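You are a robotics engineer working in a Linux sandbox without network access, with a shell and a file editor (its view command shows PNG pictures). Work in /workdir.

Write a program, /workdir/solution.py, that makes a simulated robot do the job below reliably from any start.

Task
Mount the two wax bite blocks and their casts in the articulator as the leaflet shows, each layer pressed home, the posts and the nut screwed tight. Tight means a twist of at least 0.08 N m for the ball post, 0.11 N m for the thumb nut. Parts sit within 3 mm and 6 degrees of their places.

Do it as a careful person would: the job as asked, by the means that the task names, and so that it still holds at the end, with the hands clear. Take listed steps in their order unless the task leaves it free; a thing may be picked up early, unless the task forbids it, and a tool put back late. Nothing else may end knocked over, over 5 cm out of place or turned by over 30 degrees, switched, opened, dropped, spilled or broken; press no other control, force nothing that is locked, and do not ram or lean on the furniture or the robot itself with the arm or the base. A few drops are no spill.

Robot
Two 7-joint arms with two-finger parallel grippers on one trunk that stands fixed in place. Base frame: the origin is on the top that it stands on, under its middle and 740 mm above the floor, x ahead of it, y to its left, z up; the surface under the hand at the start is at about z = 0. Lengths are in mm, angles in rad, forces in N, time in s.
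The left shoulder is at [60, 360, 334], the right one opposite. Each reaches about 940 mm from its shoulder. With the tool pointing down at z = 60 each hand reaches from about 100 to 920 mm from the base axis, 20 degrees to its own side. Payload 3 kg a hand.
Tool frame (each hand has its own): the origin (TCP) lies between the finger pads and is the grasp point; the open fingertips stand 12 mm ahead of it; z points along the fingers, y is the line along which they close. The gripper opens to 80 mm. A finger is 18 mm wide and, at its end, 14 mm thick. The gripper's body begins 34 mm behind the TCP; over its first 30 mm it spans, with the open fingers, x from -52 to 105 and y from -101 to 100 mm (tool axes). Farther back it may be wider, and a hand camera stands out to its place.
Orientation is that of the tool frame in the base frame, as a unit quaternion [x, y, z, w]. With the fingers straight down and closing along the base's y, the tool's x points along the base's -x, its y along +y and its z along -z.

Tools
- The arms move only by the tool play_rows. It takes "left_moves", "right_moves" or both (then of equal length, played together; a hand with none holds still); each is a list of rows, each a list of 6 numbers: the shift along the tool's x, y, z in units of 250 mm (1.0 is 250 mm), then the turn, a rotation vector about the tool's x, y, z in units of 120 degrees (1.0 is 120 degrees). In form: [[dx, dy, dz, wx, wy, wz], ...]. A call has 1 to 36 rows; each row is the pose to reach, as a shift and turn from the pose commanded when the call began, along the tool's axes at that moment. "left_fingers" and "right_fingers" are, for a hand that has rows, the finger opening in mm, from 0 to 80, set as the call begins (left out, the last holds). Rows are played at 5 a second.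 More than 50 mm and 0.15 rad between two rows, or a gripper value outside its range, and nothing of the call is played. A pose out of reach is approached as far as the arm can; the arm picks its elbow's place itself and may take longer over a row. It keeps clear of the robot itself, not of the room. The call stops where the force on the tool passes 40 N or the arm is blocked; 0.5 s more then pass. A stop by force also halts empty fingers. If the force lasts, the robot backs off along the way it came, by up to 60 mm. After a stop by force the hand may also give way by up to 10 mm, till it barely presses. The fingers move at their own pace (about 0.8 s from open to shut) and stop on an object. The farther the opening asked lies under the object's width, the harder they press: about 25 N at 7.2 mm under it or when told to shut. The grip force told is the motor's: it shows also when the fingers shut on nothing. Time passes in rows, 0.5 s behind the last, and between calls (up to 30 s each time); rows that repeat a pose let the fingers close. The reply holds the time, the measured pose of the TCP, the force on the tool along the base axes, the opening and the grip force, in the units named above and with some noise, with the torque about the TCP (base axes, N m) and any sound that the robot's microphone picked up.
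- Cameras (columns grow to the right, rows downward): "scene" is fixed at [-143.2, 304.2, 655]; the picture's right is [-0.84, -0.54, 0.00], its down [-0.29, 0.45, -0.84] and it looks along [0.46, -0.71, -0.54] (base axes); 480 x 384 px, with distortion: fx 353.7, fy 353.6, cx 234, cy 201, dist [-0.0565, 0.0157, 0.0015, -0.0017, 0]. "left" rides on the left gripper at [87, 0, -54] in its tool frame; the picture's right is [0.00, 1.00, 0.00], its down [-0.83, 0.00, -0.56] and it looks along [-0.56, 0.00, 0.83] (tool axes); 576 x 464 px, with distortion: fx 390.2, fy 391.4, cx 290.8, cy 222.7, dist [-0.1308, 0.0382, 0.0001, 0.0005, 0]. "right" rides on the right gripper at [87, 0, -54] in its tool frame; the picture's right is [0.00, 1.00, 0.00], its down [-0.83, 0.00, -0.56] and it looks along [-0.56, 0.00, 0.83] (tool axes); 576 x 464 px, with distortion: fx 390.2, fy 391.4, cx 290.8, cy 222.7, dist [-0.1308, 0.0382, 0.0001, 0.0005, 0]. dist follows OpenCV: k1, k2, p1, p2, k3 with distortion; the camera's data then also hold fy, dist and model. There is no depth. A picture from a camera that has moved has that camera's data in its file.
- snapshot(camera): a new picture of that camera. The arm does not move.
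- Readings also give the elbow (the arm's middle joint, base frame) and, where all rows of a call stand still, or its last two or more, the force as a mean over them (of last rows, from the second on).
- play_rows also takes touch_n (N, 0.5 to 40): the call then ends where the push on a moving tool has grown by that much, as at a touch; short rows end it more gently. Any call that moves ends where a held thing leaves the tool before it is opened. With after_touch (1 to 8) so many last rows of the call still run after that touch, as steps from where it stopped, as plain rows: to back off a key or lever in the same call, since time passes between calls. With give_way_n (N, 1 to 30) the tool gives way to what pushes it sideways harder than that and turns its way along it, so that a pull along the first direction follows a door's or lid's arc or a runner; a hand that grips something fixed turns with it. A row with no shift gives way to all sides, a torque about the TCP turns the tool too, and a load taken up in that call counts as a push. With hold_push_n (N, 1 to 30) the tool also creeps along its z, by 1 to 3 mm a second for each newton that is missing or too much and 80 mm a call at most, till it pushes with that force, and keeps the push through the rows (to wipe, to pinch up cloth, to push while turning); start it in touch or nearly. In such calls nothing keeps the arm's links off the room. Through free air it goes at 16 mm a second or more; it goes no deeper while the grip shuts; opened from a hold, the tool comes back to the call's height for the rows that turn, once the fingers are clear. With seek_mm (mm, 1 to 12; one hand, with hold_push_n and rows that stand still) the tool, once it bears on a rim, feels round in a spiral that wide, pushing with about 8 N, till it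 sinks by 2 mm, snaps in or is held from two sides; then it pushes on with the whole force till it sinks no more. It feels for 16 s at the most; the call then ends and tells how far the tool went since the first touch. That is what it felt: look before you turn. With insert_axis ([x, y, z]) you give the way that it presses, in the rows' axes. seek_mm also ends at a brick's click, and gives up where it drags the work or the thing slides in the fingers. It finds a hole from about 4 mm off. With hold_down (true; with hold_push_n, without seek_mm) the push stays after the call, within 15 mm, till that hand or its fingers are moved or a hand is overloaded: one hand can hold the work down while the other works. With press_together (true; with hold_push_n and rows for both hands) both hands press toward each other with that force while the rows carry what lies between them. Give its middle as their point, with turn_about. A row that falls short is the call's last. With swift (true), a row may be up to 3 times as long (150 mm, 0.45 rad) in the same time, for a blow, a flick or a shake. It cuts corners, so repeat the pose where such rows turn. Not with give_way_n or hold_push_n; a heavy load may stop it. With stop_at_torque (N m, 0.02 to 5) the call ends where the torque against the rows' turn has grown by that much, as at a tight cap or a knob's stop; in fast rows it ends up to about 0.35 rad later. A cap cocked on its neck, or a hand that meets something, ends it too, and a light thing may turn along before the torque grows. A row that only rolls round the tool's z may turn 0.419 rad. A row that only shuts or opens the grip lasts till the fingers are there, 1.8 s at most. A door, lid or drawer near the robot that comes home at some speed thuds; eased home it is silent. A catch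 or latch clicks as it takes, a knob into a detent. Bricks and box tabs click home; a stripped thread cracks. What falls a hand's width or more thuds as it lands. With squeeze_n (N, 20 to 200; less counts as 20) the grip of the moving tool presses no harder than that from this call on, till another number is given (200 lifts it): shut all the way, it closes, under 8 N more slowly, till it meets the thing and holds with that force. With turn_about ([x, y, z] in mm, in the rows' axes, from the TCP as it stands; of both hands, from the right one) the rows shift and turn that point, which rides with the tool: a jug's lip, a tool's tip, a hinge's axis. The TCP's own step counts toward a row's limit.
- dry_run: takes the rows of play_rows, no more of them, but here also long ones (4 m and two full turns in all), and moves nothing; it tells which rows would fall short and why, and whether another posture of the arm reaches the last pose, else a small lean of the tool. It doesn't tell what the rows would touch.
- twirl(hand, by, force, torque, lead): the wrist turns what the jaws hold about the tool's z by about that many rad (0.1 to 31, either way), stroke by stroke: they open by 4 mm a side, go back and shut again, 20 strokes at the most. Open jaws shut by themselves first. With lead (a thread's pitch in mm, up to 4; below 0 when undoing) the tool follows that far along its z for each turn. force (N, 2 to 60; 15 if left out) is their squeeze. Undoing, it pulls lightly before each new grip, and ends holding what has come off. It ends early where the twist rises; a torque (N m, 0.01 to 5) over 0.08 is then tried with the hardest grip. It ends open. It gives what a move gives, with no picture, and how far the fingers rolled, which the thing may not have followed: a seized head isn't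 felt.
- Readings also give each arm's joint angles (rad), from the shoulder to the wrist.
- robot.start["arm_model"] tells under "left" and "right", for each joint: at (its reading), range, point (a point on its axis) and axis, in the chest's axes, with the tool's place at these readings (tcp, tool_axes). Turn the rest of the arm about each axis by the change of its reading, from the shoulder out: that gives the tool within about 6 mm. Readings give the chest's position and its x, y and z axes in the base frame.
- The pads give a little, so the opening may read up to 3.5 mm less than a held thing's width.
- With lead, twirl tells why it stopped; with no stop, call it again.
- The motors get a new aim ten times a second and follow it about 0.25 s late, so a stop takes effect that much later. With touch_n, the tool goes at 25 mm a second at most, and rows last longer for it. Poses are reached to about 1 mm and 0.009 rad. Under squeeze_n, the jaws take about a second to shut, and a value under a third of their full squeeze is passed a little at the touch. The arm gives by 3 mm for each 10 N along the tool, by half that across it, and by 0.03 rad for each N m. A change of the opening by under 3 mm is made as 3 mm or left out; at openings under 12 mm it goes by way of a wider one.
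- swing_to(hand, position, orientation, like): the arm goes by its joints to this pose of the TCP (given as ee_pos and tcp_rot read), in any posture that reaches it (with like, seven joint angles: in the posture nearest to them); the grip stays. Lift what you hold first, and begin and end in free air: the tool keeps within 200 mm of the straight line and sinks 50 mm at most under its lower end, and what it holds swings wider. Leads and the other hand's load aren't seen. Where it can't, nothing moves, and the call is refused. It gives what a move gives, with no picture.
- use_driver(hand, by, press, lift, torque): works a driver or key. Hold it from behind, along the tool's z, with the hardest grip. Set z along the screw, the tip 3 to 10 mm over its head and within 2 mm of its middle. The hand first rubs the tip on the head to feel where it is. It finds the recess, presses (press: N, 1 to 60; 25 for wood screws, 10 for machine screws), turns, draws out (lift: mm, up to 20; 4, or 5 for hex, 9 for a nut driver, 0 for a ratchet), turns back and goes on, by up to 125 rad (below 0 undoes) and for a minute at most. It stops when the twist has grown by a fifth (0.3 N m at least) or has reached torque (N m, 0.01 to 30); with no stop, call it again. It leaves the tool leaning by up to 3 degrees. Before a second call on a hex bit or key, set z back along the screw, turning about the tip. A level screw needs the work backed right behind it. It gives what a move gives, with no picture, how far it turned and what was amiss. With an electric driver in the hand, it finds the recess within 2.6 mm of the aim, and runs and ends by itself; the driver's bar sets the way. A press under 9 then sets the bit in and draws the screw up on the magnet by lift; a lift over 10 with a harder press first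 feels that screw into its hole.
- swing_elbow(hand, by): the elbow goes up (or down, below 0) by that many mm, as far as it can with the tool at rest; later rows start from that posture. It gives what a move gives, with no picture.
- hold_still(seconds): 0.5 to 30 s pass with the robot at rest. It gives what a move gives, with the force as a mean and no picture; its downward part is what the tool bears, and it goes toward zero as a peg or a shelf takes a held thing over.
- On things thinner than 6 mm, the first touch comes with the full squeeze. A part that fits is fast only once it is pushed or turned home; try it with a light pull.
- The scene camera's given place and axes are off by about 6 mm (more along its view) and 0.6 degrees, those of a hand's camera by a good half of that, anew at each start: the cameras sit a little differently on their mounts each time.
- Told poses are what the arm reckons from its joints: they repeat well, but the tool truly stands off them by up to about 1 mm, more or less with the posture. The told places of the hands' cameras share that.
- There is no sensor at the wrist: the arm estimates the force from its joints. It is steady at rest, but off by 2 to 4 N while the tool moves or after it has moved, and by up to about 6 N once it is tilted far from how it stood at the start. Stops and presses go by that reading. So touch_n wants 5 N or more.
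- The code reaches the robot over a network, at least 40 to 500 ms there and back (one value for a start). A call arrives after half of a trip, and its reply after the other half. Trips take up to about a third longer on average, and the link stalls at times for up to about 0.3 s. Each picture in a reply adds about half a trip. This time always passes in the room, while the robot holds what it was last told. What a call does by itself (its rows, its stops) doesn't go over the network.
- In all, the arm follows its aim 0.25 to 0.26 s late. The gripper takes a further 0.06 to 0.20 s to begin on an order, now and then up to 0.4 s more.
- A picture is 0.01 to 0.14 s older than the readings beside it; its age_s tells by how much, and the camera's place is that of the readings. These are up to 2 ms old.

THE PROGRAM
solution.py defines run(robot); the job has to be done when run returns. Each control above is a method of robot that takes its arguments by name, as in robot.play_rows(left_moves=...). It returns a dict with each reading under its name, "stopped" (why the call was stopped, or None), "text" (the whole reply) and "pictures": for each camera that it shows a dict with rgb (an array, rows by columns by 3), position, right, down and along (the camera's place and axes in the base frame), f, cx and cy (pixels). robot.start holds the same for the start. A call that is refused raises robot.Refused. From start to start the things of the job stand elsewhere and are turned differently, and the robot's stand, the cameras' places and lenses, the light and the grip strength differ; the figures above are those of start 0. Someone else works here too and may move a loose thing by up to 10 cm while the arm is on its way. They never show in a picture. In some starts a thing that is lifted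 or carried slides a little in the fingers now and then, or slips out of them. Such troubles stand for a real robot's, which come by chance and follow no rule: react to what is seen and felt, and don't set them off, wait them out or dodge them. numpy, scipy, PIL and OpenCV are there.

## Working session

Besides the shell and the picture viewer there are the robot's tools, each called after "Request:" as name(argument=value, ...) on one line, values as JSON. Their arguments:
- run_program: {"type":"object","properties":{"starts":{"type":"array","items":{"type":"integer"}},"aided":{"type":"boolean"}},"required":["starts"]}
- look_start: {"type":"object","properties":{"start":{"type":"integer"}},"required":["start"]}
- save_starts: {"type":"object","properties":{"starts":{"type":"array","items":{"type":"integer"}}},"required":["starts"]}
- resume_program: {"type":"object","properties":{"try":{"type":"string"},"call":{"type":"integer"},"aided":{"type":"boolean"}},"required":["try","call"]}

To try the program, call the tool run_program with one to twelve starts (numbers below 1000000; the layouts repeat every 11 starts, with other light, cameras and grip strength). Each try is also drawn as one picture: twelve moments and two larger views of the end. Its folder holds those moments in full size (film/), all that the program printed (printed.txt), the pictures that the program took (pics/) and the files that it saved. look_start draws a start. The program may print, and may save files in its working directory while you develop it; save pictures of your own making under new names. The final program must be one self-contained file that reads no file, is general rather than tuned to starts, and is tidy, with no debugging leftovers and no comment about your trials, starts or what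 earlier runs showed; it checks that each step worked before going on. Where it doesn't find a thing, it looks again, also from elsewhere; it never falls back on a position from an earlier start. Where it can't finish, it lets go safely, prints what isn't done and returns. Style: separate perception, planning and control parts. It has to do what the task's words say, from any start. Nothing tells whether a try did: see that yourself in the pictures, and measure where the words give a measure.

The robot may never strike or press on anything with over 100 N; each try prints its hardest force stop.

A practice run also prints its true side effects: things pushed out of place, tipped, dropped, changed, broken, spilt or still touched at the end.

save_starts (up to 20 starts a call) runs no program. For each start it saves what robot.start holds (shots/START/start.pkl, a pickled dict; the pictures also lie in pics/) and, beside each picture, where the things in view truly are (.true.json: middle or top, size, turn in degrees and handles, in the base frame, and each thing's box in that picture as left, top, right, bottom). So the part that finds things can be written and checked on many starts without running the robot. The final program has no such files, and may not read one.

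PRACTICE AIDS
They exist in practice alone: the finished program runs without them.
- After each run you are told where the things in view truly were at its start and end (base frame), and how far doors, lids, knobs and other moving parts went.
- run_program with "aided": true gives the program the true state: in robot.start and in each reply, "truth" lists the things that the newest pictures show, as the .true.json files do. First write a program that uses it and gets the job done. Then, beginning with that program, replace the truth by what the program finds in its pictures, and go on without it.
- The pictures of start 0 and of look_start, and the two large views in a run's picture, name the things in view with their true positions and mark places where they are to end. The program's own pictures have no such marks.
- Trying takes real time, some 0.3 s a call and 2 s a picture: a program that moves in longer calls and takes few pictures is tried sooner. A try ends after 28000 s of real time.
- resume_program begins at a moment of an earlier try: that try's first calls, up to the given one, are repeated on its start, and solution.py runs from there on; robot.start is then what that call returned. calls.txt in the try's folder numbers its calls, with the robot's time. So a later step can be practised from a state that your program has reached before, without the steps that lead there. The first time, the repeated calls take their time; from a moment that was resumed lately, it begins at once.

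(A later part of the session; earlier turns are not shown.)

Request:
resume_program(try="073_start66", call=216, aided=true)

```text
start 66: the program ran to its end; ended at 486 s after 106 calls; force stops 0; side effects: none; picture: runs/077_start66/film.png
truly, at the start (base frame, mm): articulator base middle [262.0, -453.0, 12.0], turned -86.0 degrees; articulator top arm middle [475.0, -462.0, 9.0], turned 0.0 degrees; incisal pin middle [269.0, -672.0, 69.0], turned -90.0 degrees; white-topped mounting plate middle [184.0, -316.0, 13.0], turned -89.0 degrees; horseshoe master cast middle [315.0, -329.0, 14.0], turned -90.0 degrees; horseshoe bite block middle [400.0, -329.0, 10.0], turned -84.0 degrees; palate bite block middle [238.0, -591.0, 10.0], turned -95.0 degrees; keyed master cast middle [336.0, -593.0, 13.0], turned -76.0 degrees; blue-topped mounting plate middle [434.0, -612.0, 19.0], turned -103.0 degrees; ball post middle [163.0, -673.0, 64.0], turned 90.0 degrees; ball post middle [218.0, -672.0, 64.0], turned 90.0 degrees; incisal table middle [155.0, -234.0, 7.0], turned 80.0 degrees; thumb nut middle [301.0, -236.0, 8.0], turned 99.0 degrees; flasking leaflet middle [642.0, 145.0, 133.0], turned -90.0 degrees; flask lid middle [490.0, -30.0, 6.0], turned -90.0 degrees; clamp spring middle [491.0, 90.0, 21.0], turned -90.0 degrees
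truly, at the end (base frame, mm): articulator base middle [401.0, -452.0, 12.0], turned -92.0 degrees; articulator top arm middle [459.0, -282.0, 9.0], turned 0.0 degrees; incisal pin middle [269.0, -672.0, 69.0], turned -90.0 degrees; white-topped mounting plate middle [406.0, -452.0, 26.0], turned -92.0 degrees; horseshoe master cast middle [405.0, -452.0, 47.0], turned -92.0 degrees; horseshoe bite block middle [399.0, -452.0, 64.0], turned -92.0 degrees; palate bite block middle [399.0, -452.0, 84.0], turned -92.0 degrees; keyed master cast middle [405.0, -453.0, 100.0], turned -92.0 degrees; blue-topped mounting plate middle [434.0, -612.0, 19.0], turned -103.0 degrees; ball post middle [163.0, -673.0, 64.0], turned 90.0 degrees; ball post middle [218.0, -672.0, 64.0], turned 90.0 degrees; incisal table middle [155.0, -234.0, 7.0], turned 80.0 degrees; thumb nut middle [301.0, -236.0, 8.0], turned 99.0 degrees; bite leaflet middle [642.0, -460.0, 133.0], turned -90.0 degrees; post holder middle [218.0, -672.0, 17.0], turned -90.0 degrees; knock-out disc middle [435.0, -170.0, 4.0], turned -90.0 degrees
486s 5 snaps 1 pops 0 thuds whip -0,-0,0 y0 | horc -0,-0,0 y0 | horb 0,-1,-1 y0 | palb 0,-1,0 y0 | keyc 1,0,-0 y0 | blup 159,34,-108 y-11 | posp 176,-244,-7 | posp 276,-244,-7 | inct -209,-190,-13 | topa -174,47,-120 y92 | thun -212,-112,-136 | incp 224,-61,-20 t3
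```

```bash
cd /workdir; cat runs/$(ls runs | tail -1)/x.txt | cut -c1-300 | sed 's/horc[^|]*| //; s/| palb[^|]*//'
```

```text
   let go 2.5:-4 2.6:-3 2.5:-3 | loose 1
  T horb 0,-1,1 y1 | keyc -0,-1,2 y0
  tips r w0 y90 t0 r0 [-0.3 -0.7  1.4  0.4  0.4]
  T horb -1,-0,-1 y0 | keyc -0,-0,-0 y0
   press 0.0:0 0.0:-0 -0.8:0 -0.8:0 -1.9:1 -1.9:1 -3.3:0 -3.2:0 -3.2:0 -3.6:2 -3.6:2 -3.6:3 -3.7:6 -3.7:6 -3.7:6 -3.7:9(-0,-3) 0.1:-0 | loose 1
  T horb -1,-1,-1 y0 | keyc -0,-0,-0 y0
  grab r w66 y90 t0 r0 [-0.6  0.  -0.2 -0.1  0.4] 65.6
   let go 0.0:0 2.8:-1 3.5:-1 3.5:-0 | loose 1
  T horb 0,-1,1 y0 | keyc -0,-0,2 y0
  tips r w0 y90 t0 r0 [-0.4 -0.3  1.2 -0.1  0.5]
  T horb 0,-0,-1 y0 | keyc -0,-0,-0 y0
   press 0.0:0 -1.3:-0 -1.3:-0 -1.3:-0 -1.8:2 -1.8:1 -3.0:-0 -2.9:-0 -3.3:2 -3.3:2 -3.3:3 -3.3:3 -3.4:6 -3.4:5 -3.4:9 -0.3:-1 | loose 1
  T horb 0,-0,-1 y0 | keyc -0,-0,-0 y0
  grab r w66 y90 t0 r0 [-0.3  0.1 -0.4 -0.   0.6] 65.6
   let go -0.1:0 3.6:-1 3.6:-0 3.5:0 | loose 1
  T horb 0,-1,1 y0 | keyc -0,-0,2 y0
  tips r w0 y90 t0 r0 [ 0.1 -0.5  1.3 -0.2  0.5]
  T horb 0,-1,-1 y0 t1 | keyc 1,1,-0 y0 t2
   press -0.1:3 -0.1:3 -0.1:3 -0.1:6 -0.1:6 -0.1:6 -0.2:8 -0.2:8 -0.2:8 -0.2:10 0.0:1 | loose 1
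  T horb 0,-1,-1 y0 | keyc -0,-0,-0 y0
```

```bash
cd /workdir; wc -l src/*.py; cat dev/stub.py; cat src/60_job.py
```

```text
  198 src/10_geometry.py
  102 src/20_models.py
  153 src/25_parts.py
  197 src/30_vision.py
  104 src/33_detect.py
  227 src/35_survey.py
  424 src/40_planning.py
  141 src/50_control.py
  430 src/60_job.py
 1976 total
import sys; sys.path.insert(0,'/workdir/dev')
from rig import run


# ----------------------------------------------------------------------------------------------
# Handling: both arms, moving about and moving parts
# ----------------------------------------------------------------------------------------------

@dataclass
class Load:
    """A part in a hand, with its pose in the tool frame and the hold and pose in which it was taken."""
    arm: Arm
    part: Part
    in_hand: np.ndarray
    hold: Hold
    origin: np.ndarray

    @property
    def pose(self):
        return self.arm.pose @ self.in_hand

    def tool_for(self, goal, hold):
        """The tool pose that brings the part to the goal; a round part may turn so that the hand stays as planned."""
        yaw = yaw_of(hold.pose @ self.in_hand) if self.part.round else 0
        return goal @ turn("z", yaw) @ inverse(self.in_hand)


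class Hands:
    def __init__(self, robot):
        self.sounds = []
        self.arms = {side: Arm(robot, side, self.sounds) for side in ("left", "right")}
        self.bench = Bench(joined(arm.chain.column() for arm in self.arms.values()))
        self.planner = Planner({side: arm.chain for side, arm in self.arms.items()}, self.bench)
        self.things = self.bench.things
        self.load = None

    # Getting about

    def swing(self, arm, joints):
        """Go to a posture; if there is no direct way, by way of the parking place."""
        try:
            self.swing_directly(arm, joints)
        except Blocked:
            self.swing_directly(arm, self.planner.parks[arm.side])
            self.swing_directly(arm, joints)

    def swing_directly(self, arm, joints):
        if np.abs(arm.joints - joints).max() < 0.05:
            return
        load = self.load if self.load and self.load.arm is arm else None
        space = self.planner.space(arm.side, without(self.things, load and load.part))
        way = space.route(arm.joints, joints, arm.opening, load and (load.part.mesh, load.in_hand))
        if way is None:
            raise Blocked(f"there is no free way for the {arm.side} arm")
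        risen, _, goal = arm.chain.forward([*way, joints])[0]
        if distance(arm.pose, risen) > 5 and not arm.glide(risen, pace=15):
            raise Setback(f"the {arm.side} hand was stopped as it rose")
        arm.swing(way[1])
        if distance(arm.pose, goal) > 5:
            roomy = space.way_gap(joints, arm.opening, None) > 15
            if not (arm.glide(goal, pace=15) if roomy else arm.creep(goal)):
                raise Setback(f"the {arm.side} hand was stopped as it sank")

    def park(self, arm):
        self.swing(arm, self.planner.parks[arm.side])

    def hover(self, arm, tool, height):
        """Bring the tool over a pose, in a posture from which it can go straight down."""
        self.park(next(other for other in self.arms.values() if other is not arm))
        joints, strain = arm.chain.postures(*(above(tool, z) for z in (height, height / 2, 0)))
        if not np.isfinite(strain[0]):
            raise Blocked(f"the {arm.side} arm does not reach")
        self.swing(arm, joints[0])
        self.check_load()
        if not arm.can_reach(tool):
            raise Blocked(f"the {arm.side} arm cannot go down there")

    def approach(self, part, hold):
        """Bring the open hand over a part and return the arm with its picture."""
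        arm = self.arms[hold.side]
        arm.open_to(hold.grip.opening)
        with self.planner.trying(part, hold):
            self.hover(arm, self.things[part] @ hold.pose, HOVER)
        return arm, arm.look()

    # Looking round

    def get_ready(self):
        """Park the arms and find out how their cameras sit."""
        for arm in sorted(self.arms.values(), key=lambda arm: -arm.pose[0, 3]):
            arm.glide(at_height(arm.pose, max(arm.pose[2, 3], 380)))
            arm.swing(self.planner.parks[arm.side])
        for arm in self.arms.values():
            fits = []
            while len(fits) < 3 and not any(fit.support > 0.5 for fit in fits):
                if fits:
                    arm.glide(shift(60, 0, -40) @ arm.pose @ turn("z", 25))
                views = []
                for opening in (20, 50, 80):
                    arm.open_to(opening)
                    views.append(arm.look())
                fits.append(camera_correction(views))
            arm.correction = best_fit(fits).pose

    def overview(self, x, offset):
        """Pictures from straight above along the bench; each arm takes those of its side."""
        shots = []
        for side, ys in (("left", (80, 320, 560)), ("right", (-160, -400, -640))):
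            arm, views = self.arms[side], []
            self.park(self.arms["right" if side == "left" else "left"])
            arm.open_to(80)
            for y in ys:
                camera = pose_of((x, y + offset, 450), [[0, 1, 0], [1, 0, 0], [0, 0, -1]])
                joints, strain = arm.chain.postures(camera @ inverse(CAMERA_MOUNT))
                if np.isfinite(strain[0]):
                    with contextlib.suppress(Blocked):
                        self.swing(arm, joints[0])
                        views.append(arm.look())
            if views and arm.mat is None:
                arm.mat = mat_hue(views)
            shots += [(view, arm.mat) for view in views]
        return Overview(shots)

    def survey(self, mounted):
        """Find everything anew; if something is missing, look again from elsewhere."""
        for station in ((330, 0), (400, 120)):
            with contextlib.suppress(NotFound):
                return self.bench.survey(self.overview(*station), mounted)
        self.bench.survey(self.overview(260, -60), mounted)

    # Taking and setting down

    def check_load(self):
        if self.load and self.load.arm.opening < 4:
            part, self.load = self.load.part, None
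            raise Setback(f"the {part.name} slipped out of the fingers")

    def take(self, part, hold):
        arm, view = self.approach(part, hold)
        seen = self.bench.locate_standing(view, part)
        with self.planner.trying(part, hold):
            if not arm.creep(above(seen @ hold.pose, 30), seen @ hold.pose):
                raise Blocked(f"the hand did not get down to the {part.name}")
        arm.grasp(part.squeeze)
        if abs(arm.opening - hold.grip.width) > 5:
            raise Setback(f"the fingers did not close on the {part.name} as they should")
        self.load = Load(arm, part, inverse(arm.pose) @ seen, hold, seen)
        return arm

    def pick_up(self, part, hold):
        arm, height = self.take(part, hold), lift_height(part, self.things)
        if not arm.creep(shift(*height * self.load.origin[:3, 2]) @ arm.pose, touch=20):
            raise Setback(f"the {part.name} was held back as it was lifted")
        self.check_load()

    def look_at_load(self):
        load = self.load
        self.check_load()
        view = load.arm.look()
        load.in_hand = measure_held(view, load.part, load.in_hand)
        self.things[load.part] = load.pose
        return view

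    def let_go(self):
        load, self.load = self.load, None
        self.things[load.part] = load.pose
        self.back_off(load.arm, load.hold.grip.opening)

    @staticmethod
    def back_off(arm, opening):
        arm.open_to(opening)
        arm.creep(above(arm.pose, HOVER), touch=20)

    def set_down(self, spot, hold):
        load, arm = self.load, self.load.arm
        self.hover(arm, spot @ hold.pose, HOVER)
        view = self.look_at_load()
        in_rack = rack_hole_at(load.part, spot, self.things) is not None
        if in_rack:
            self.bench.locate(view, RACK)
            spot = rack_hole_at(load.part, spot, self.things)
        tool = load.tool_for(spot, hold)
        if arm.creep(above(tool, 4), touch=6 if in_rack else 9):
            arm.ease(arm.press(5, tool[2, 3] - 4))
        elif in_rack:
            arm.seek(8)
        if arm.pose[2, 3] > tool[2, 3] + 8:
            raise Setback(f"the spot for the {load.part.name} is not free")
        self.let_go()
        self.things[load.part] = at_height(level(self.things[load.part]), spot[2, 3])

    def relocate(self, move):
        """Carry a loose part to another spot; the base, which is heavy, is only raised a little and dragged."""
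        if move.part is not BASE:
            self.pick_up(move.part, move.take)
            with self.planner.trying(move.part, move.put):
                return self.set_down(move.goal, move.put)
        arm = self.take(BASE, move.take)
        goal = self.load.tool_for(at_height(move.goal, self.load.origin[2, 3]), move.put)
        arm.glide(above(arm.pose, 1.5), above(goal, 1.5), goal, pace=4, spin_pace=2)
        self.let_go()
        self.bench.locate(arm.look(), BASE)

    def come_clear(self):
        """After a setback: put back what is held, and lift the hands off the work."""
        load = self.load
        if load and load.part is not BASE:
            with contextlib.suppress(Setback):
                self.check_load()
                load.arm.creep(above(load.arm.pose, load.part.lead_in + 10), touch=20)
                self.set_down(level(load.origin), load.hold)
        if self.load:
            self.load.arm.creep(at_height(self.load.arm.pose, self.load.hold.pose[2, 3]), touch=6)
            self.let_go()
        for arm in self.arms.values():
            if arm.pose[2, 3] < 200:
                self.back_off(arm, min(80, arm.opening + 8 * arm.gripping))


# ----------------------------------------------------------------------------------------------
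# The job
# ----------------------------------------------------------------------------------------------

class Job(Hands):
    ATTEMPTS = 8

    def __init__(self, robot):
        super().__init__(robot)
        self.mounted, self.loose_before = [], 0

    def run(self):
        try:
            self.get_ready()
            self.survey([])
            self.persist(self.make_room)
            for part in LEAFLET:
                self.persist(self.mount, part)
                self.mounted.append(part)
                self.loose_before = self.loose_fits(part)
            print("Not done: a layer was not heard to snap home." if self.loose_before else "The articulator is assembled.")
        except Setback as setback:
            print(f"Stopped: {setback}. Not done: {', '.join(part.name for part in LEAFLET[len(self.mounted):])}.")
        for arm in self.arms.values():
            with contextlib.suppress(Setback):
                self.park(arm)

    def persist(self, step, *arguments):
        """Do a step; after a setback come clear, look at everything anew and try again."""
        for attempts_left in reversed(range(self.ATTEMPTS)):
            try:
                return step(*arguments)
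            except Setback as setback:
                self.come_clear()
                if not attempts_left:
                    raise
                print(f"Trying again: {setback}.")
                self.survey(self.mounted)

    def make_room(self):
        for _ in range(4):
            move = self.planner.towards_room(self.things)
            if not move.take:
                break
            self.relocate(move)

    def mount(self, part):
        if not seated(part, self.things, part.thread + 2):
            self.put_on(self.bring(part))
            if not seated(part, self.things, part.thread + 2):
                raise Setback(f"the {part.name} did not land on its seat")
        if part.thread:
            self.tighten(part)
        if part is NUT:
            self.untwist()
        if part.push or part is PIN:
            self.press_home(NUT if part is PIN else part)
        if not seated(part, self.things):
            raise Setback(f"the {part.name} is not down on its seat")

    # Putting a part on

    def bring(self, part):
        """Take the part and hold it over its seat; returns the hold for putting it on."""
        for _ in range(6):
            move = self.planner.towards_mounting(part, self.things)
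            if not move.take:
                break
            if move.part is part and distance(move.goal, seat_of(part, self.things)) < 1:
                self.pick_up(part, move.take)
                with self.planner.trying(part, move.put):
                    self.hover(self.load.arm, move.goal @ move.put.pose, approach_height(part))
                return move.put
            self.relocate(move)
        self.planner.banned.clear()
        raise Setback(f"there is no room to take the {part.name} and put it on")

    def aim(self, hold):
        """Hold the load just over its seat, measure both in one picture, and return the tool pose for the seat.
        The pin is held beside its hole for that, where its tip shows against the plain top arm."""
        load, part = self.load, self.load.part
        self.look_at_load()
        station = above(seat_of(part, self.things) @ shift(y=20 * (part is PIN)), part.lead_in + 7)
        if not load.arm.creep(load.tool_for(station, hold)):
            raise Setback(f"the {part.name} touched something on its way")
        view = self.look_at_load()
        self.bench.locate_articulator(view, part)
        seat = seat_of(part, self.things)
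        if part is PIN:
            load.in_hand = measure_tip(view, load.in_hand)
            seat[:2, 3] = apply(self.bench.locate(view, TOP_ARM, (1, 1, 0.1, 0.1, 0.1, 1)), (*PEG, 17))[:2]
        return load.tool_for(seat, hold)

    def lower(self, tool):
        """Bring the load down, feeling its way where it enters and where it lands; returns how high it stayed."""
        arm, part, floor = self.load.arm, self.load.part, tool[2, 3]
        arm.arrive(above(tool, part.lead_in + 5), pace=5)
        arm.creep(above(tool, part.lead_in), touch=6)
        for _ in range(4):
            last = arm.pose[2, 3] < floor + 14
            load = arm.press(part.force, floor - 3 if last else arm.pose[2, 3] - 9, 0.7 if part in ON_WAX else 1.2,
                             lambda: part.snaps and self.home(part))
            if last or load[2] >= part.force:
                break
            if not arm.glide(at_height(arm.pose, floor + 4), pace=2.5, touch_n=7):
                arm.glide(above(arm.pose, 3), rest=2)
        height = arm.pose[2, 3] - floor
        arm.ease(load)
        return height

    def put_on(self, hold):
        arm, part = self.load.arm, self.load.part
        for _ in range(3):
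            height = self.lower(self.aim(hold))
            self.check_load()
            guided = part is PIN and height < PIN.lead_in - 25
            if guided or height < part.thread + 4 or (part.snaps and self.home(part)):
                self.let_go()
                return self.bench.inspect(arm.look(), part)
            arm.creep(above(arm.pose, part.lead_in + 7 - height), touch=20)
        raise Setback(f"the {part.name} does not go down onto its seat")

    # Pressing home

    def loose_fits(self, part):
        """How many of the push fits up to this part have not been heard to snap home, or have popped out since."""
        fits = sum(other.snaps for other in {*self.mounted, part})
        return max(0, fits - self.sounds.count("snap") + self.sounds.count("pop"))

    def home(self, part):
        """Whether the part and all the layers under it have snapped home; the table stands apart from them."""
        return self.loose_fits(part) <= (self.loose_before if part is TABLE else 0)

    def press_home(self, part):
        """Push on a part with the fingertips until it is home. This also takes the joints of the wax under it
        home again, which pop out under a side load."""
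        for attempt, force in enumerate((26, 26, 32, 20, 36, 26)):
            if self.home(part):
                break
            hold = self.planner.mounted_hold(part, self.things, [part.push])
            arm, view = self.approach(part, hold)
            self.bench.inspect(view, part)
            tool = seat_of(part, self.things) @ level(off_seat(part, self.things)) @ hold.pose
            arm.creep(above(tool, 6))
            arm.press(force, tool[2, 3] - 10, until=lambda: self.home(part))
            if attempt:
                arm.knead(1 + attempt / 3, until=lambda: self.home(part))
            arm.glide(above(arm.pose, 20), pace=2.5)
            arm.creep(above(tool, HOVER), touch=20)
            self.bench.inspect(arm.look(), part)

    # Screwing

    def over_screw(self, part):
        """Bring the open hand down round a screw; returns the arm, its pose at the seat, the height and the stroke.
        The nut is turned about the axis that it should have, since its stud stands on the wax, which gives."""
        hold, stroke = self.planner.turning(part, self.things)
        height = np.clip(off_seat(part, self.things)[2, 3], 0, part.thread)
        self.things[part] = above(seat_of(part, self.things), height)
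        arm, view = self.approach(part, hold)
        if part is NUT:
            self.bench.locate_stack(view)
        axis = seat_of(part, self.things) if part is NUT else self.bench.inspect(view, part)
        tool = seat_of(part, self.things) @ hold.pose
        tool[:2, 3] = apply(axis, (0, 0, hold.pose[2, 3]))[:2]
        arm.creep(above(tool, height))
        return arm, tool, height, stroke

    def tighten(self, part):
        """Screw a part down its stud, stroke by stroke, until it takes the torque."""
        arm, tool, height, stroke = self.over_screw(part)
        for turned in range(0, int(360 * (part.thread / PITCH + 5)), stroke):
            if arm.gripping:
                arm.open_to(part.grips[0].opening)
            arm.glide(above(tool, max(0, height - turned * PITCH / 360)), spin_pace=8.4, rest=2)
            if arm.twirl(stroke, 20, part.torque):
                self.back_off(arm, part.grips[0].opening)
                view = arm.look()
                self.bench.inspect(view, part)
                return self.bench.locate_stack(view) if part is NUT else None
        raise Setback(f"the {part.name} does not get tight")

    def untwist(self):
        """The nut can drag the upper layers round; then slacken it, set them straight and tighten it again."""
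        for _ in range(3):
            if abs(yaw_of(off_seat(TOP_PLATE, self.things))) < 2.2:
                break
            arm, tool, _, stroke = self.over_screw(NUT)
            arm.glide(arm.pose @ turn("z", min(stroke, 50)), rest=2)
            arm.grasp(NUT.squeeze)
            arm.glide(arm.pose @ turn("z", -min(stroke, 50)), spin_pace=3, rest=2)
            self.back_off(arm, NUT.grips[0].opening)
            self.straighten()
            self.tighten(NUT)

    def straighten(self):
        """Take the top plate where it sits, raise it a little with the layers that hang on it, and turn it back."""
        hold = self.planner.mounted_hold(TOP_PLATE, self.things, [ASTRIDE_TOP_ARM])
        arm, view = self.approach(TOP_PLATE, hold)
        seen = self.bench.locate_stack(view)
        if not arm.creep(above(seen @ hold.pose, 20), seen @ hold.pose):
            raise Setback(f"the hand did not get down to the {TOP_PLATE.name}")
        arm.grasp(TOP_PLATE.squeeze)
        back = seen @ turn("z", -1.2 * yaw_of(off_seat(TOP_PLATE, self.things))) @ inverse(seen)
        arm.glide(above(arm.pose, 2.8), pace=0.7, rest=2)
        arm.glide(back @ arm.pose, spin_pace=1, rest=2)
        arm.glide(above(arm.pose, -2.8), pace=0.7, rest=2)
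        self.back_off(arm, hold.grip.opening)
        self.bench.locate_stack(arm.look())


def run(robot):
    Job(robot).run()
```

```bash
cd /workdir; cat src/50_control.py; cat src/25_parts.py
```

```text
# ----------------------------------------------------------------------------------------------
# Control of one arm
# ----------------------------------------------------------------------------------------------

PITCH = 1.0


class Arm:
    def __init__(self, robot, side, sounds):
        self.robot, self.side, self.sounds = robot, side, sounds
        self.chain = Chain(robot.start, side)
        self.correction, self.mat = np.eye(4), None
        self.note(robot.start)

    def note(self, reply):
        side = self.side
        self.pose = pose_of(reply[f"{side}_ee_pos"], Rotation.from_quat(reply[f"{side}_tcp_rot"]).as_matrix())
        self.joints = np.array(reply[f"{side}_joint angles"])
        self.force, self.torque = np.array(reply[f"{side}_ft_force"]), np.array(reply[f"{side}_torque"])
        self.opening, self.gripping = reply[f"{side}_width"], reply[f"{side}_grasp_force"] > 5
        self.stopped, self.fell_short = reply.get("stopped"), "out of reach" in reply["text"]
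        self.listen(reply)

    def listen(self, reply):
        self.sounds += re.findall(r"snap|pop|crack|thud", " ".join(re.findall(r"heard:.*", reply["text"])))
        return reply

    def look(self):
        picture = self.listen(self.robot.snapshot(camera=self.side))["pictures"][self.side]
        return View(picture, self.correction, self.opening)

    def rows(self, targets, pace, spin_pace):
        """Rows that lead through the targets in steps of at most pace mm and spin_pace degrees."""
        poses = [self.pose]
        for target in targets:
            start = poses[-1]
            count = int(np.ceil(max(distance(start, target) / pace, angle(start, target) / spin_pace, 1e-6)))
            poses += [between(start, target, (index + 1) / count) for index in range(count)]
        steps = [inverse(self.pose) @ pose for pose in poses[1:]]
        return [[*map(float, step[:3, 3] / 250), *map(float, spin_of(step) / np.radians(120))] for step in steps]

    def play(self, rows, fingers=None, **options):
        options[f"{self.side}_moves"] = rows
        if fingers is not None:
            options[f"{self.side}_fingers"] = float(fingers)
        self.note(self.robot.play_rows(**options))

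    def can_reach(self, *targets):
        reply = self.listen(self.robot.dry_run(**{f"{self.side}_moves": self.rows(targets, 1000, 80)}))
        return "fall short" not in reply["text"]

    def glide(self, *targets, pace=20.0, spin_pace=7.0, rest=1, **options):
        """Move in straight lines; returns whether the arm ran to the end without a stop."""
        rows = self.rows(targets, pace, spin_pace)
        if len(rows) + rest > 36:
            return self.glide(*targets, pace=pace * 1.15, spin_pace=min(spin_pace * 1.15, 8.4), rest=rest, **options)
        self.play(rows + rows[-1:] * rest, **options)
        if self.fell_short and (distance(self.pose, targets[-1]) > 2 or angle(self.pose, targets[-1]) > 2):
            self.stopped = self.stopped or "out of reach"
        return not self.stopped

    def arrive(self, target, **options):
        """Move through free air and make sure that the tool is there."""
        self.glide(target, rest=2, **options)
        if not self.stopped and (distance(self.pose, target) > 0.3 or angle(self.pose, target) > 0.25):
            self.glide(target, rest=2)
        if self.stopped or distance(self.pose, target) > 2 or angle(self.pose, target) > 1.5:
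            raise Setback(f"the {self.side} hand did not get where it should ({self.stopped or 'out of reach'})")

    def set_fingers(self, opening, **options):
        self.play([[0.0] * 6] * 4, opening, **options)

    def swing(self, joints):
        """Go by the joints; where the robot refuses that, lead the tool along the same way."""
        tools = self.chain.forward(np.linspace(self.joints, joints, 9)[1:])[0]
        try:
            self.note(self.robot.swing_to(hand=self.side, position=tools[-1, :3, 3].tolist(), like=joints.tolist(),
                                          orientation=Rotation.from_matrix(tools[-1, :3, :3]).as_quat().tolist()))
        except self.robot.Refused:
            if not self.can_reach(*tools):
                raise Blocked(f"the {self.side} arm cannot get there") from None
            for pair in tools.reshape(-1, 2, 4, 4):
                if not self.glide(*pair):
                    break
        if self.stopped or distance(self.pose, tools[-1]) > 10:
            raise Setback(f"the {self.side} arm was stopped on its way")

    def creep(self, *targets, touch=9.0):
        """Move at a pace at which a touch does no harm; returns whether nothing was touched."""
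        return self.glide(*targets, pace=5.0, spin_pace=4.0, rest=2, touch_n=touch)

    def open_to(self, opening):
        for _ in range(3):
            if abs(self.opening - opening) > 2:
                self.set_fingers(opening)

    def grasp(self, squeeze):
        """Shut the fingers and wait until they stand still."""
        for _ in range(4):
            before = self.opening
            self.set_fingers(0, squeeze_n=squeeze)
            if abs(self.opening - before) < 0.4:
                break

    def press(self, limit, floor, step=1.2, until=lambda: False):
        """Push down step by step, giving way sideways, until the load reaches the limit, the tool is down at the
        floor or the condition holds. Returns the load."""
        unloaded, drift, load = self.force, np.zeros(2), np.zeros(3)
        for _ in range(30):
            aside = np.zeros(2)
            if load[2] > 3.5:
                drift += 0.05 * load[:2]
                aside = np.clip(drift + 0.1 * load[:2], -1, 1)
            self.glide(shift(*aside, -step) @ self.pose, rest=2)
            load = self.force - unloaded
            if self.stopped or load[2] >= limit or self.pose[2, 3] < floor or until():
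                break
        return load

    def knead(self, radius, until):
        """Keep the load and go round a small circle, until the condition holds."""
        circle = [(0, 0), *((radius * np.cos(a), radius * np.sin(a)) for a in np.arange(9) * np.pi / 4), (0, 0)]
        for step in np.diff(circle, axis=0):
            if self.stopped or until():
                break
            self.glide(shift(*step) @ self.pose, rest=2)

    def seek(self, force):
        """Feel round on a rim until the load sinks into the hole below."""
        self.play([[0.0] * 6] * 3, hold_push_n=force, seek_mm=4, insert_axis=(-self.pose[2, :3]).tolist())

    def twirl(self, degrees, squeeze, torque):
        """One screwing stroke, which ends with the fingers open; returns whether the torque was reached."""
        self.note(self.robot.twirl(hand=self.side, by=float(np.radians(degrees)), force=squeeze, torque=torque, lead=PITCH))
        return "torque asked" in (self.stopped or "")

    def ease(self, load):
        """Take a load off the tool."""
        self.glide(shift(*load / 3.3) @ self.pose, pace=2.0)


# ----------------------------------------------------------------------------------------------
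# The leaflet: what goes where, and where each part may be held
# ----------------------------------------------------------------------------------------------

@dataclass(frozen=True)
class Grip:
    """Where the pads meet a part: their middle (x, y), the height of their tips, and the turns about the
    part's z at which they may close (0 closes along y). A rough grip serves to carry but not to mount."""
    point: tuple
    turns: tuple
    width: float
    opening: float
    cost: float = 0.0
    rough: bool = False
    aside: float = 0.0

    def pose(self, yaw, tilt, roll=0.0):
        """The tool in the part's frame; a positive tilt raises the camera's side of the hand."""
        reach = 9 * (np.cos(np.radians(tilt)) + abs(np.sin(np.radians(tilt))))
        middle = shift(*self.point) @ turn("z", yaw) @ shift(self.aside * np.sign(tilt), 0, reach)
        return middle @ turn("x", roll) @ turn("y", tilt) @ DOWN @ shift(z=-PAD_CENTRE)


def both_sides(point, yaw, *rest):
    """A grip and its mirror image."""
    return tuple(Grip((side * point[0], *point[1:]), (side * yaw, side * yaw + 180), *rest) for side in (1, -1))


@dataclass(frozen=True, eq=False)
class Part:
    """The seat is the part's pose in the base's frame; from lead_in above it on, the part may meet what guides it,
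    and it goes down with the given force. The push is where the fingertips can press on it. A part either snaps
    home, or is screwed down its thread's length up to a torque, or just rests."""
    name: str
    kind: str
    seat: np.ndarray
    grips: tuple
    push: Grip = None
    snaps: bool = True
    thread: float = 0.0
    torque: float = 0.0
    lead_in: float = 6.0
    force: float = 20.0
    squeeze: float = 200.0
    rolls: tuple = (0,)

    @property
    def mesh(self):
        return MESHES[self.kind]

    @property
    def round(self):
        return self.kind in ROUND


WAX_FORCE = 10.0
ROUND = ("post", "incisal table", "thumb nut", "incisal pin")
ACROSS, ALONG, ALL_ROUND = (90, 270), (0, 180), tuple(range(0, 360, 10))
PLATE_GRIPS = (Grip((0, 0, 4), ACROSS, 69.7, 80, 0.2), Grip((0, 0, 4), ALONG, 57.6, 70),
               *both_sides((0, 0, 4), 35, 68.5, 80, 1.0), *both_sides((0, 0, 4), 60, 72, 80, 1.0),
               Grip((0, 0, 4), ACROSS, 69.7, 80, 0.9, aside=7), Grip((0, 0, 4), ALONG, 57.6, 70, 0.7, aside=7))
BASE = Part("articulator base", "base", np.eye(4), (Grip((0, -46, 3.5), ACROSS, 71, 80),))
RACK = Part("post holder", "rack", np.eye(4), ())
LEAFLET = (
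    Part("white-topped plate", "white plate", shift(z=13), PLATE_GRIPS,
         Grip((0, 0, 20), ACROSS, 0, 14)),
    Part("horseshoe cast", "horseshoe cast", shift(z=33), (Grip((0, 6, 5), ACROSS, 70, 80),),
         Grip((0, 0, 27), ACROSS, 0, 28)),
    Part("horseshoe bite block", "horseshoe block", shift(0, -7.8, 54.0), both_sides((20.8, 12, 10), 75, 10, 24),
         Grip((0, 5, 20.5), ACROSS, 0, 26), force=WAX_FORCE),
    Part("palate bite block", "palate block", shift(0, -7.8, 74.0),
         (Grip((0, 10, 4), ACROSS, 62, 74), Grip((0, 1, 4), ALONG, 51, 66, 0.5),
          Grip((0, 17, 7), ACROSS, 63, 76, 0.7, True), *both_sides((5.9, 8.5, 4), 124, 65, 78, 1.0, True)),
         Grip((0, 5, 20.3), ACROSS, 0, 26), force=WAX_FORCE, squeeze=20),
    Part("keyed cast", "keyed cast", shift(z=87.3),
         (Grip((0, 7, 8), ACROSS, 66, 78), Grip((0, -1, 8), ALONG, 58.5, 72), *both_sides((1.5, 4.5, 8), 125, 68, 80, 1.0)),
         Grip((0, 0, 21.3), ACROSS, 0, 14), force=WAX_FORCE),
    Part("blue-topped plate", "blue plate", shift(z=108.5), PLATE_GRIPS,
         Grip((0, 0, 20.2), ACROSS, 0, 42)),
    *(Part(f"{name} ball post", "post", shift(*stud, 13), (Grip((0, 0, 79), ALL_ROUND, 18, 36),),
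           snaps=False, thread=3, torque=0.125, lead_in=10, force=5) for name, stud in zip(("first", "second"), STUDS)),
    Part("incisal table", "incisal table", shift(*PEG, 13),
         (Grip((0, 0, 3), ALL_ROUND, 31.5, 44), Grip((0, 0, 3), ALL_ROUND, 31.5, 44, 0.3, aside=4)),
         Grip((0, 0, 13), ALL_ROUND, 0, 0), force=28),
    Part("top arm", "top arm", shift(z=119.5), (Grip((0, 24, 10.5), ACROSS, 32, 48),),
         snaps=False, lead_in=17.5, force=6, rolls=(0, -7, 7)),
    Part("thumb nut", "thumb nut", shift(z=136.5), (Grip((0, 0, 5.5), ALL_ROUND, 26, 40),),
         Grip((0, 0, 14.8), ALL_ROUND, 0, 0), snaps=False, thread=5.5, torque=0.165, lead_in=10, force=5),
    Part("incisal pin", "incisal pin", shift(*PEG, 26), (Grip((0, 0, 114), ALL_ROUND, 14, 34),),
         snaps=False, lead_in=111, force=4.5),
)
TABLE, TOP_ARM, NUT, PIN = LEAFLET[-4:]
LAYERS, TOP_PLATE = LEAFLET[:6], LEAFLET[5]
FIRM, ON_WAX, UPPER = (BASE, *LEAFLET[:2], *LEAFLET[6:9]), LEAFLET[2:5], LEAFLET[3:6]
ASTRIDE_TOP_ARM = Grip((0, 0, 11), ACROSS, 69.7, 80)
RACK_HOLES = {"post": (-55, 0, 55), "incisal pin": (-55, 55)}
KEY_MARKS = {"white plate": Mesh(*keys(20)), "blue plate": Mesh(*keys(20.2, [(0, 18)]))}


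def without(things, part):
    return {other: pose for other, pose in things.items() if other is not part}


def seat_of(part, things):
    return things[BASE] @ part.seat


def on_articulator(part, things):
    return distance(things[part], seat_of(part, things)) < 14


def rack_holes(part, things):
    """The poses in which a post or the pin can stand in the rack."""
    return [things[RACK] @ shift(0, y, 6) for y in RACK_HOLES.get(part.kind, ())]


def rack_hole_at(part, pose, things):
    return next((hole for hole in rack_holes(part, things) if distance(hole, pose) < 15), None)


def off_seat(part, things):
    return inverse(seat_of(part, things)) @ things[part]


def seated(part, things, rise=0.0):
    """Whether the part is in its place, or no more than so much above it."""
    off = off_seat(part, things)
    return (np.hypot(*off[:2, 3]) < 2.5 and -3 < off[2, 3] < 2.5 + rise and lean_of(off) < 4
            and (part.round or abs(yaw_of(off)) < 4))


def before(part):
    """The base and what stands on it when it is the part's turn."""
    return [BASE, *LEAFLET[:LEAFLET.index(part)]] if part in LEAFLET else [BASE]


def assembled(part, things):
    """The things as they will stand when it is the part's turn."""
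    return {**things, **{other: seat_of(other, things) for other in before(part)}}


class Setback(Exception):
    """A step did not go as planned."""


class Blocked(Setback):
    """An arm cannot get to a pose."""


class NotFound(Setback):
    """The pictures do not show a thing."""
```

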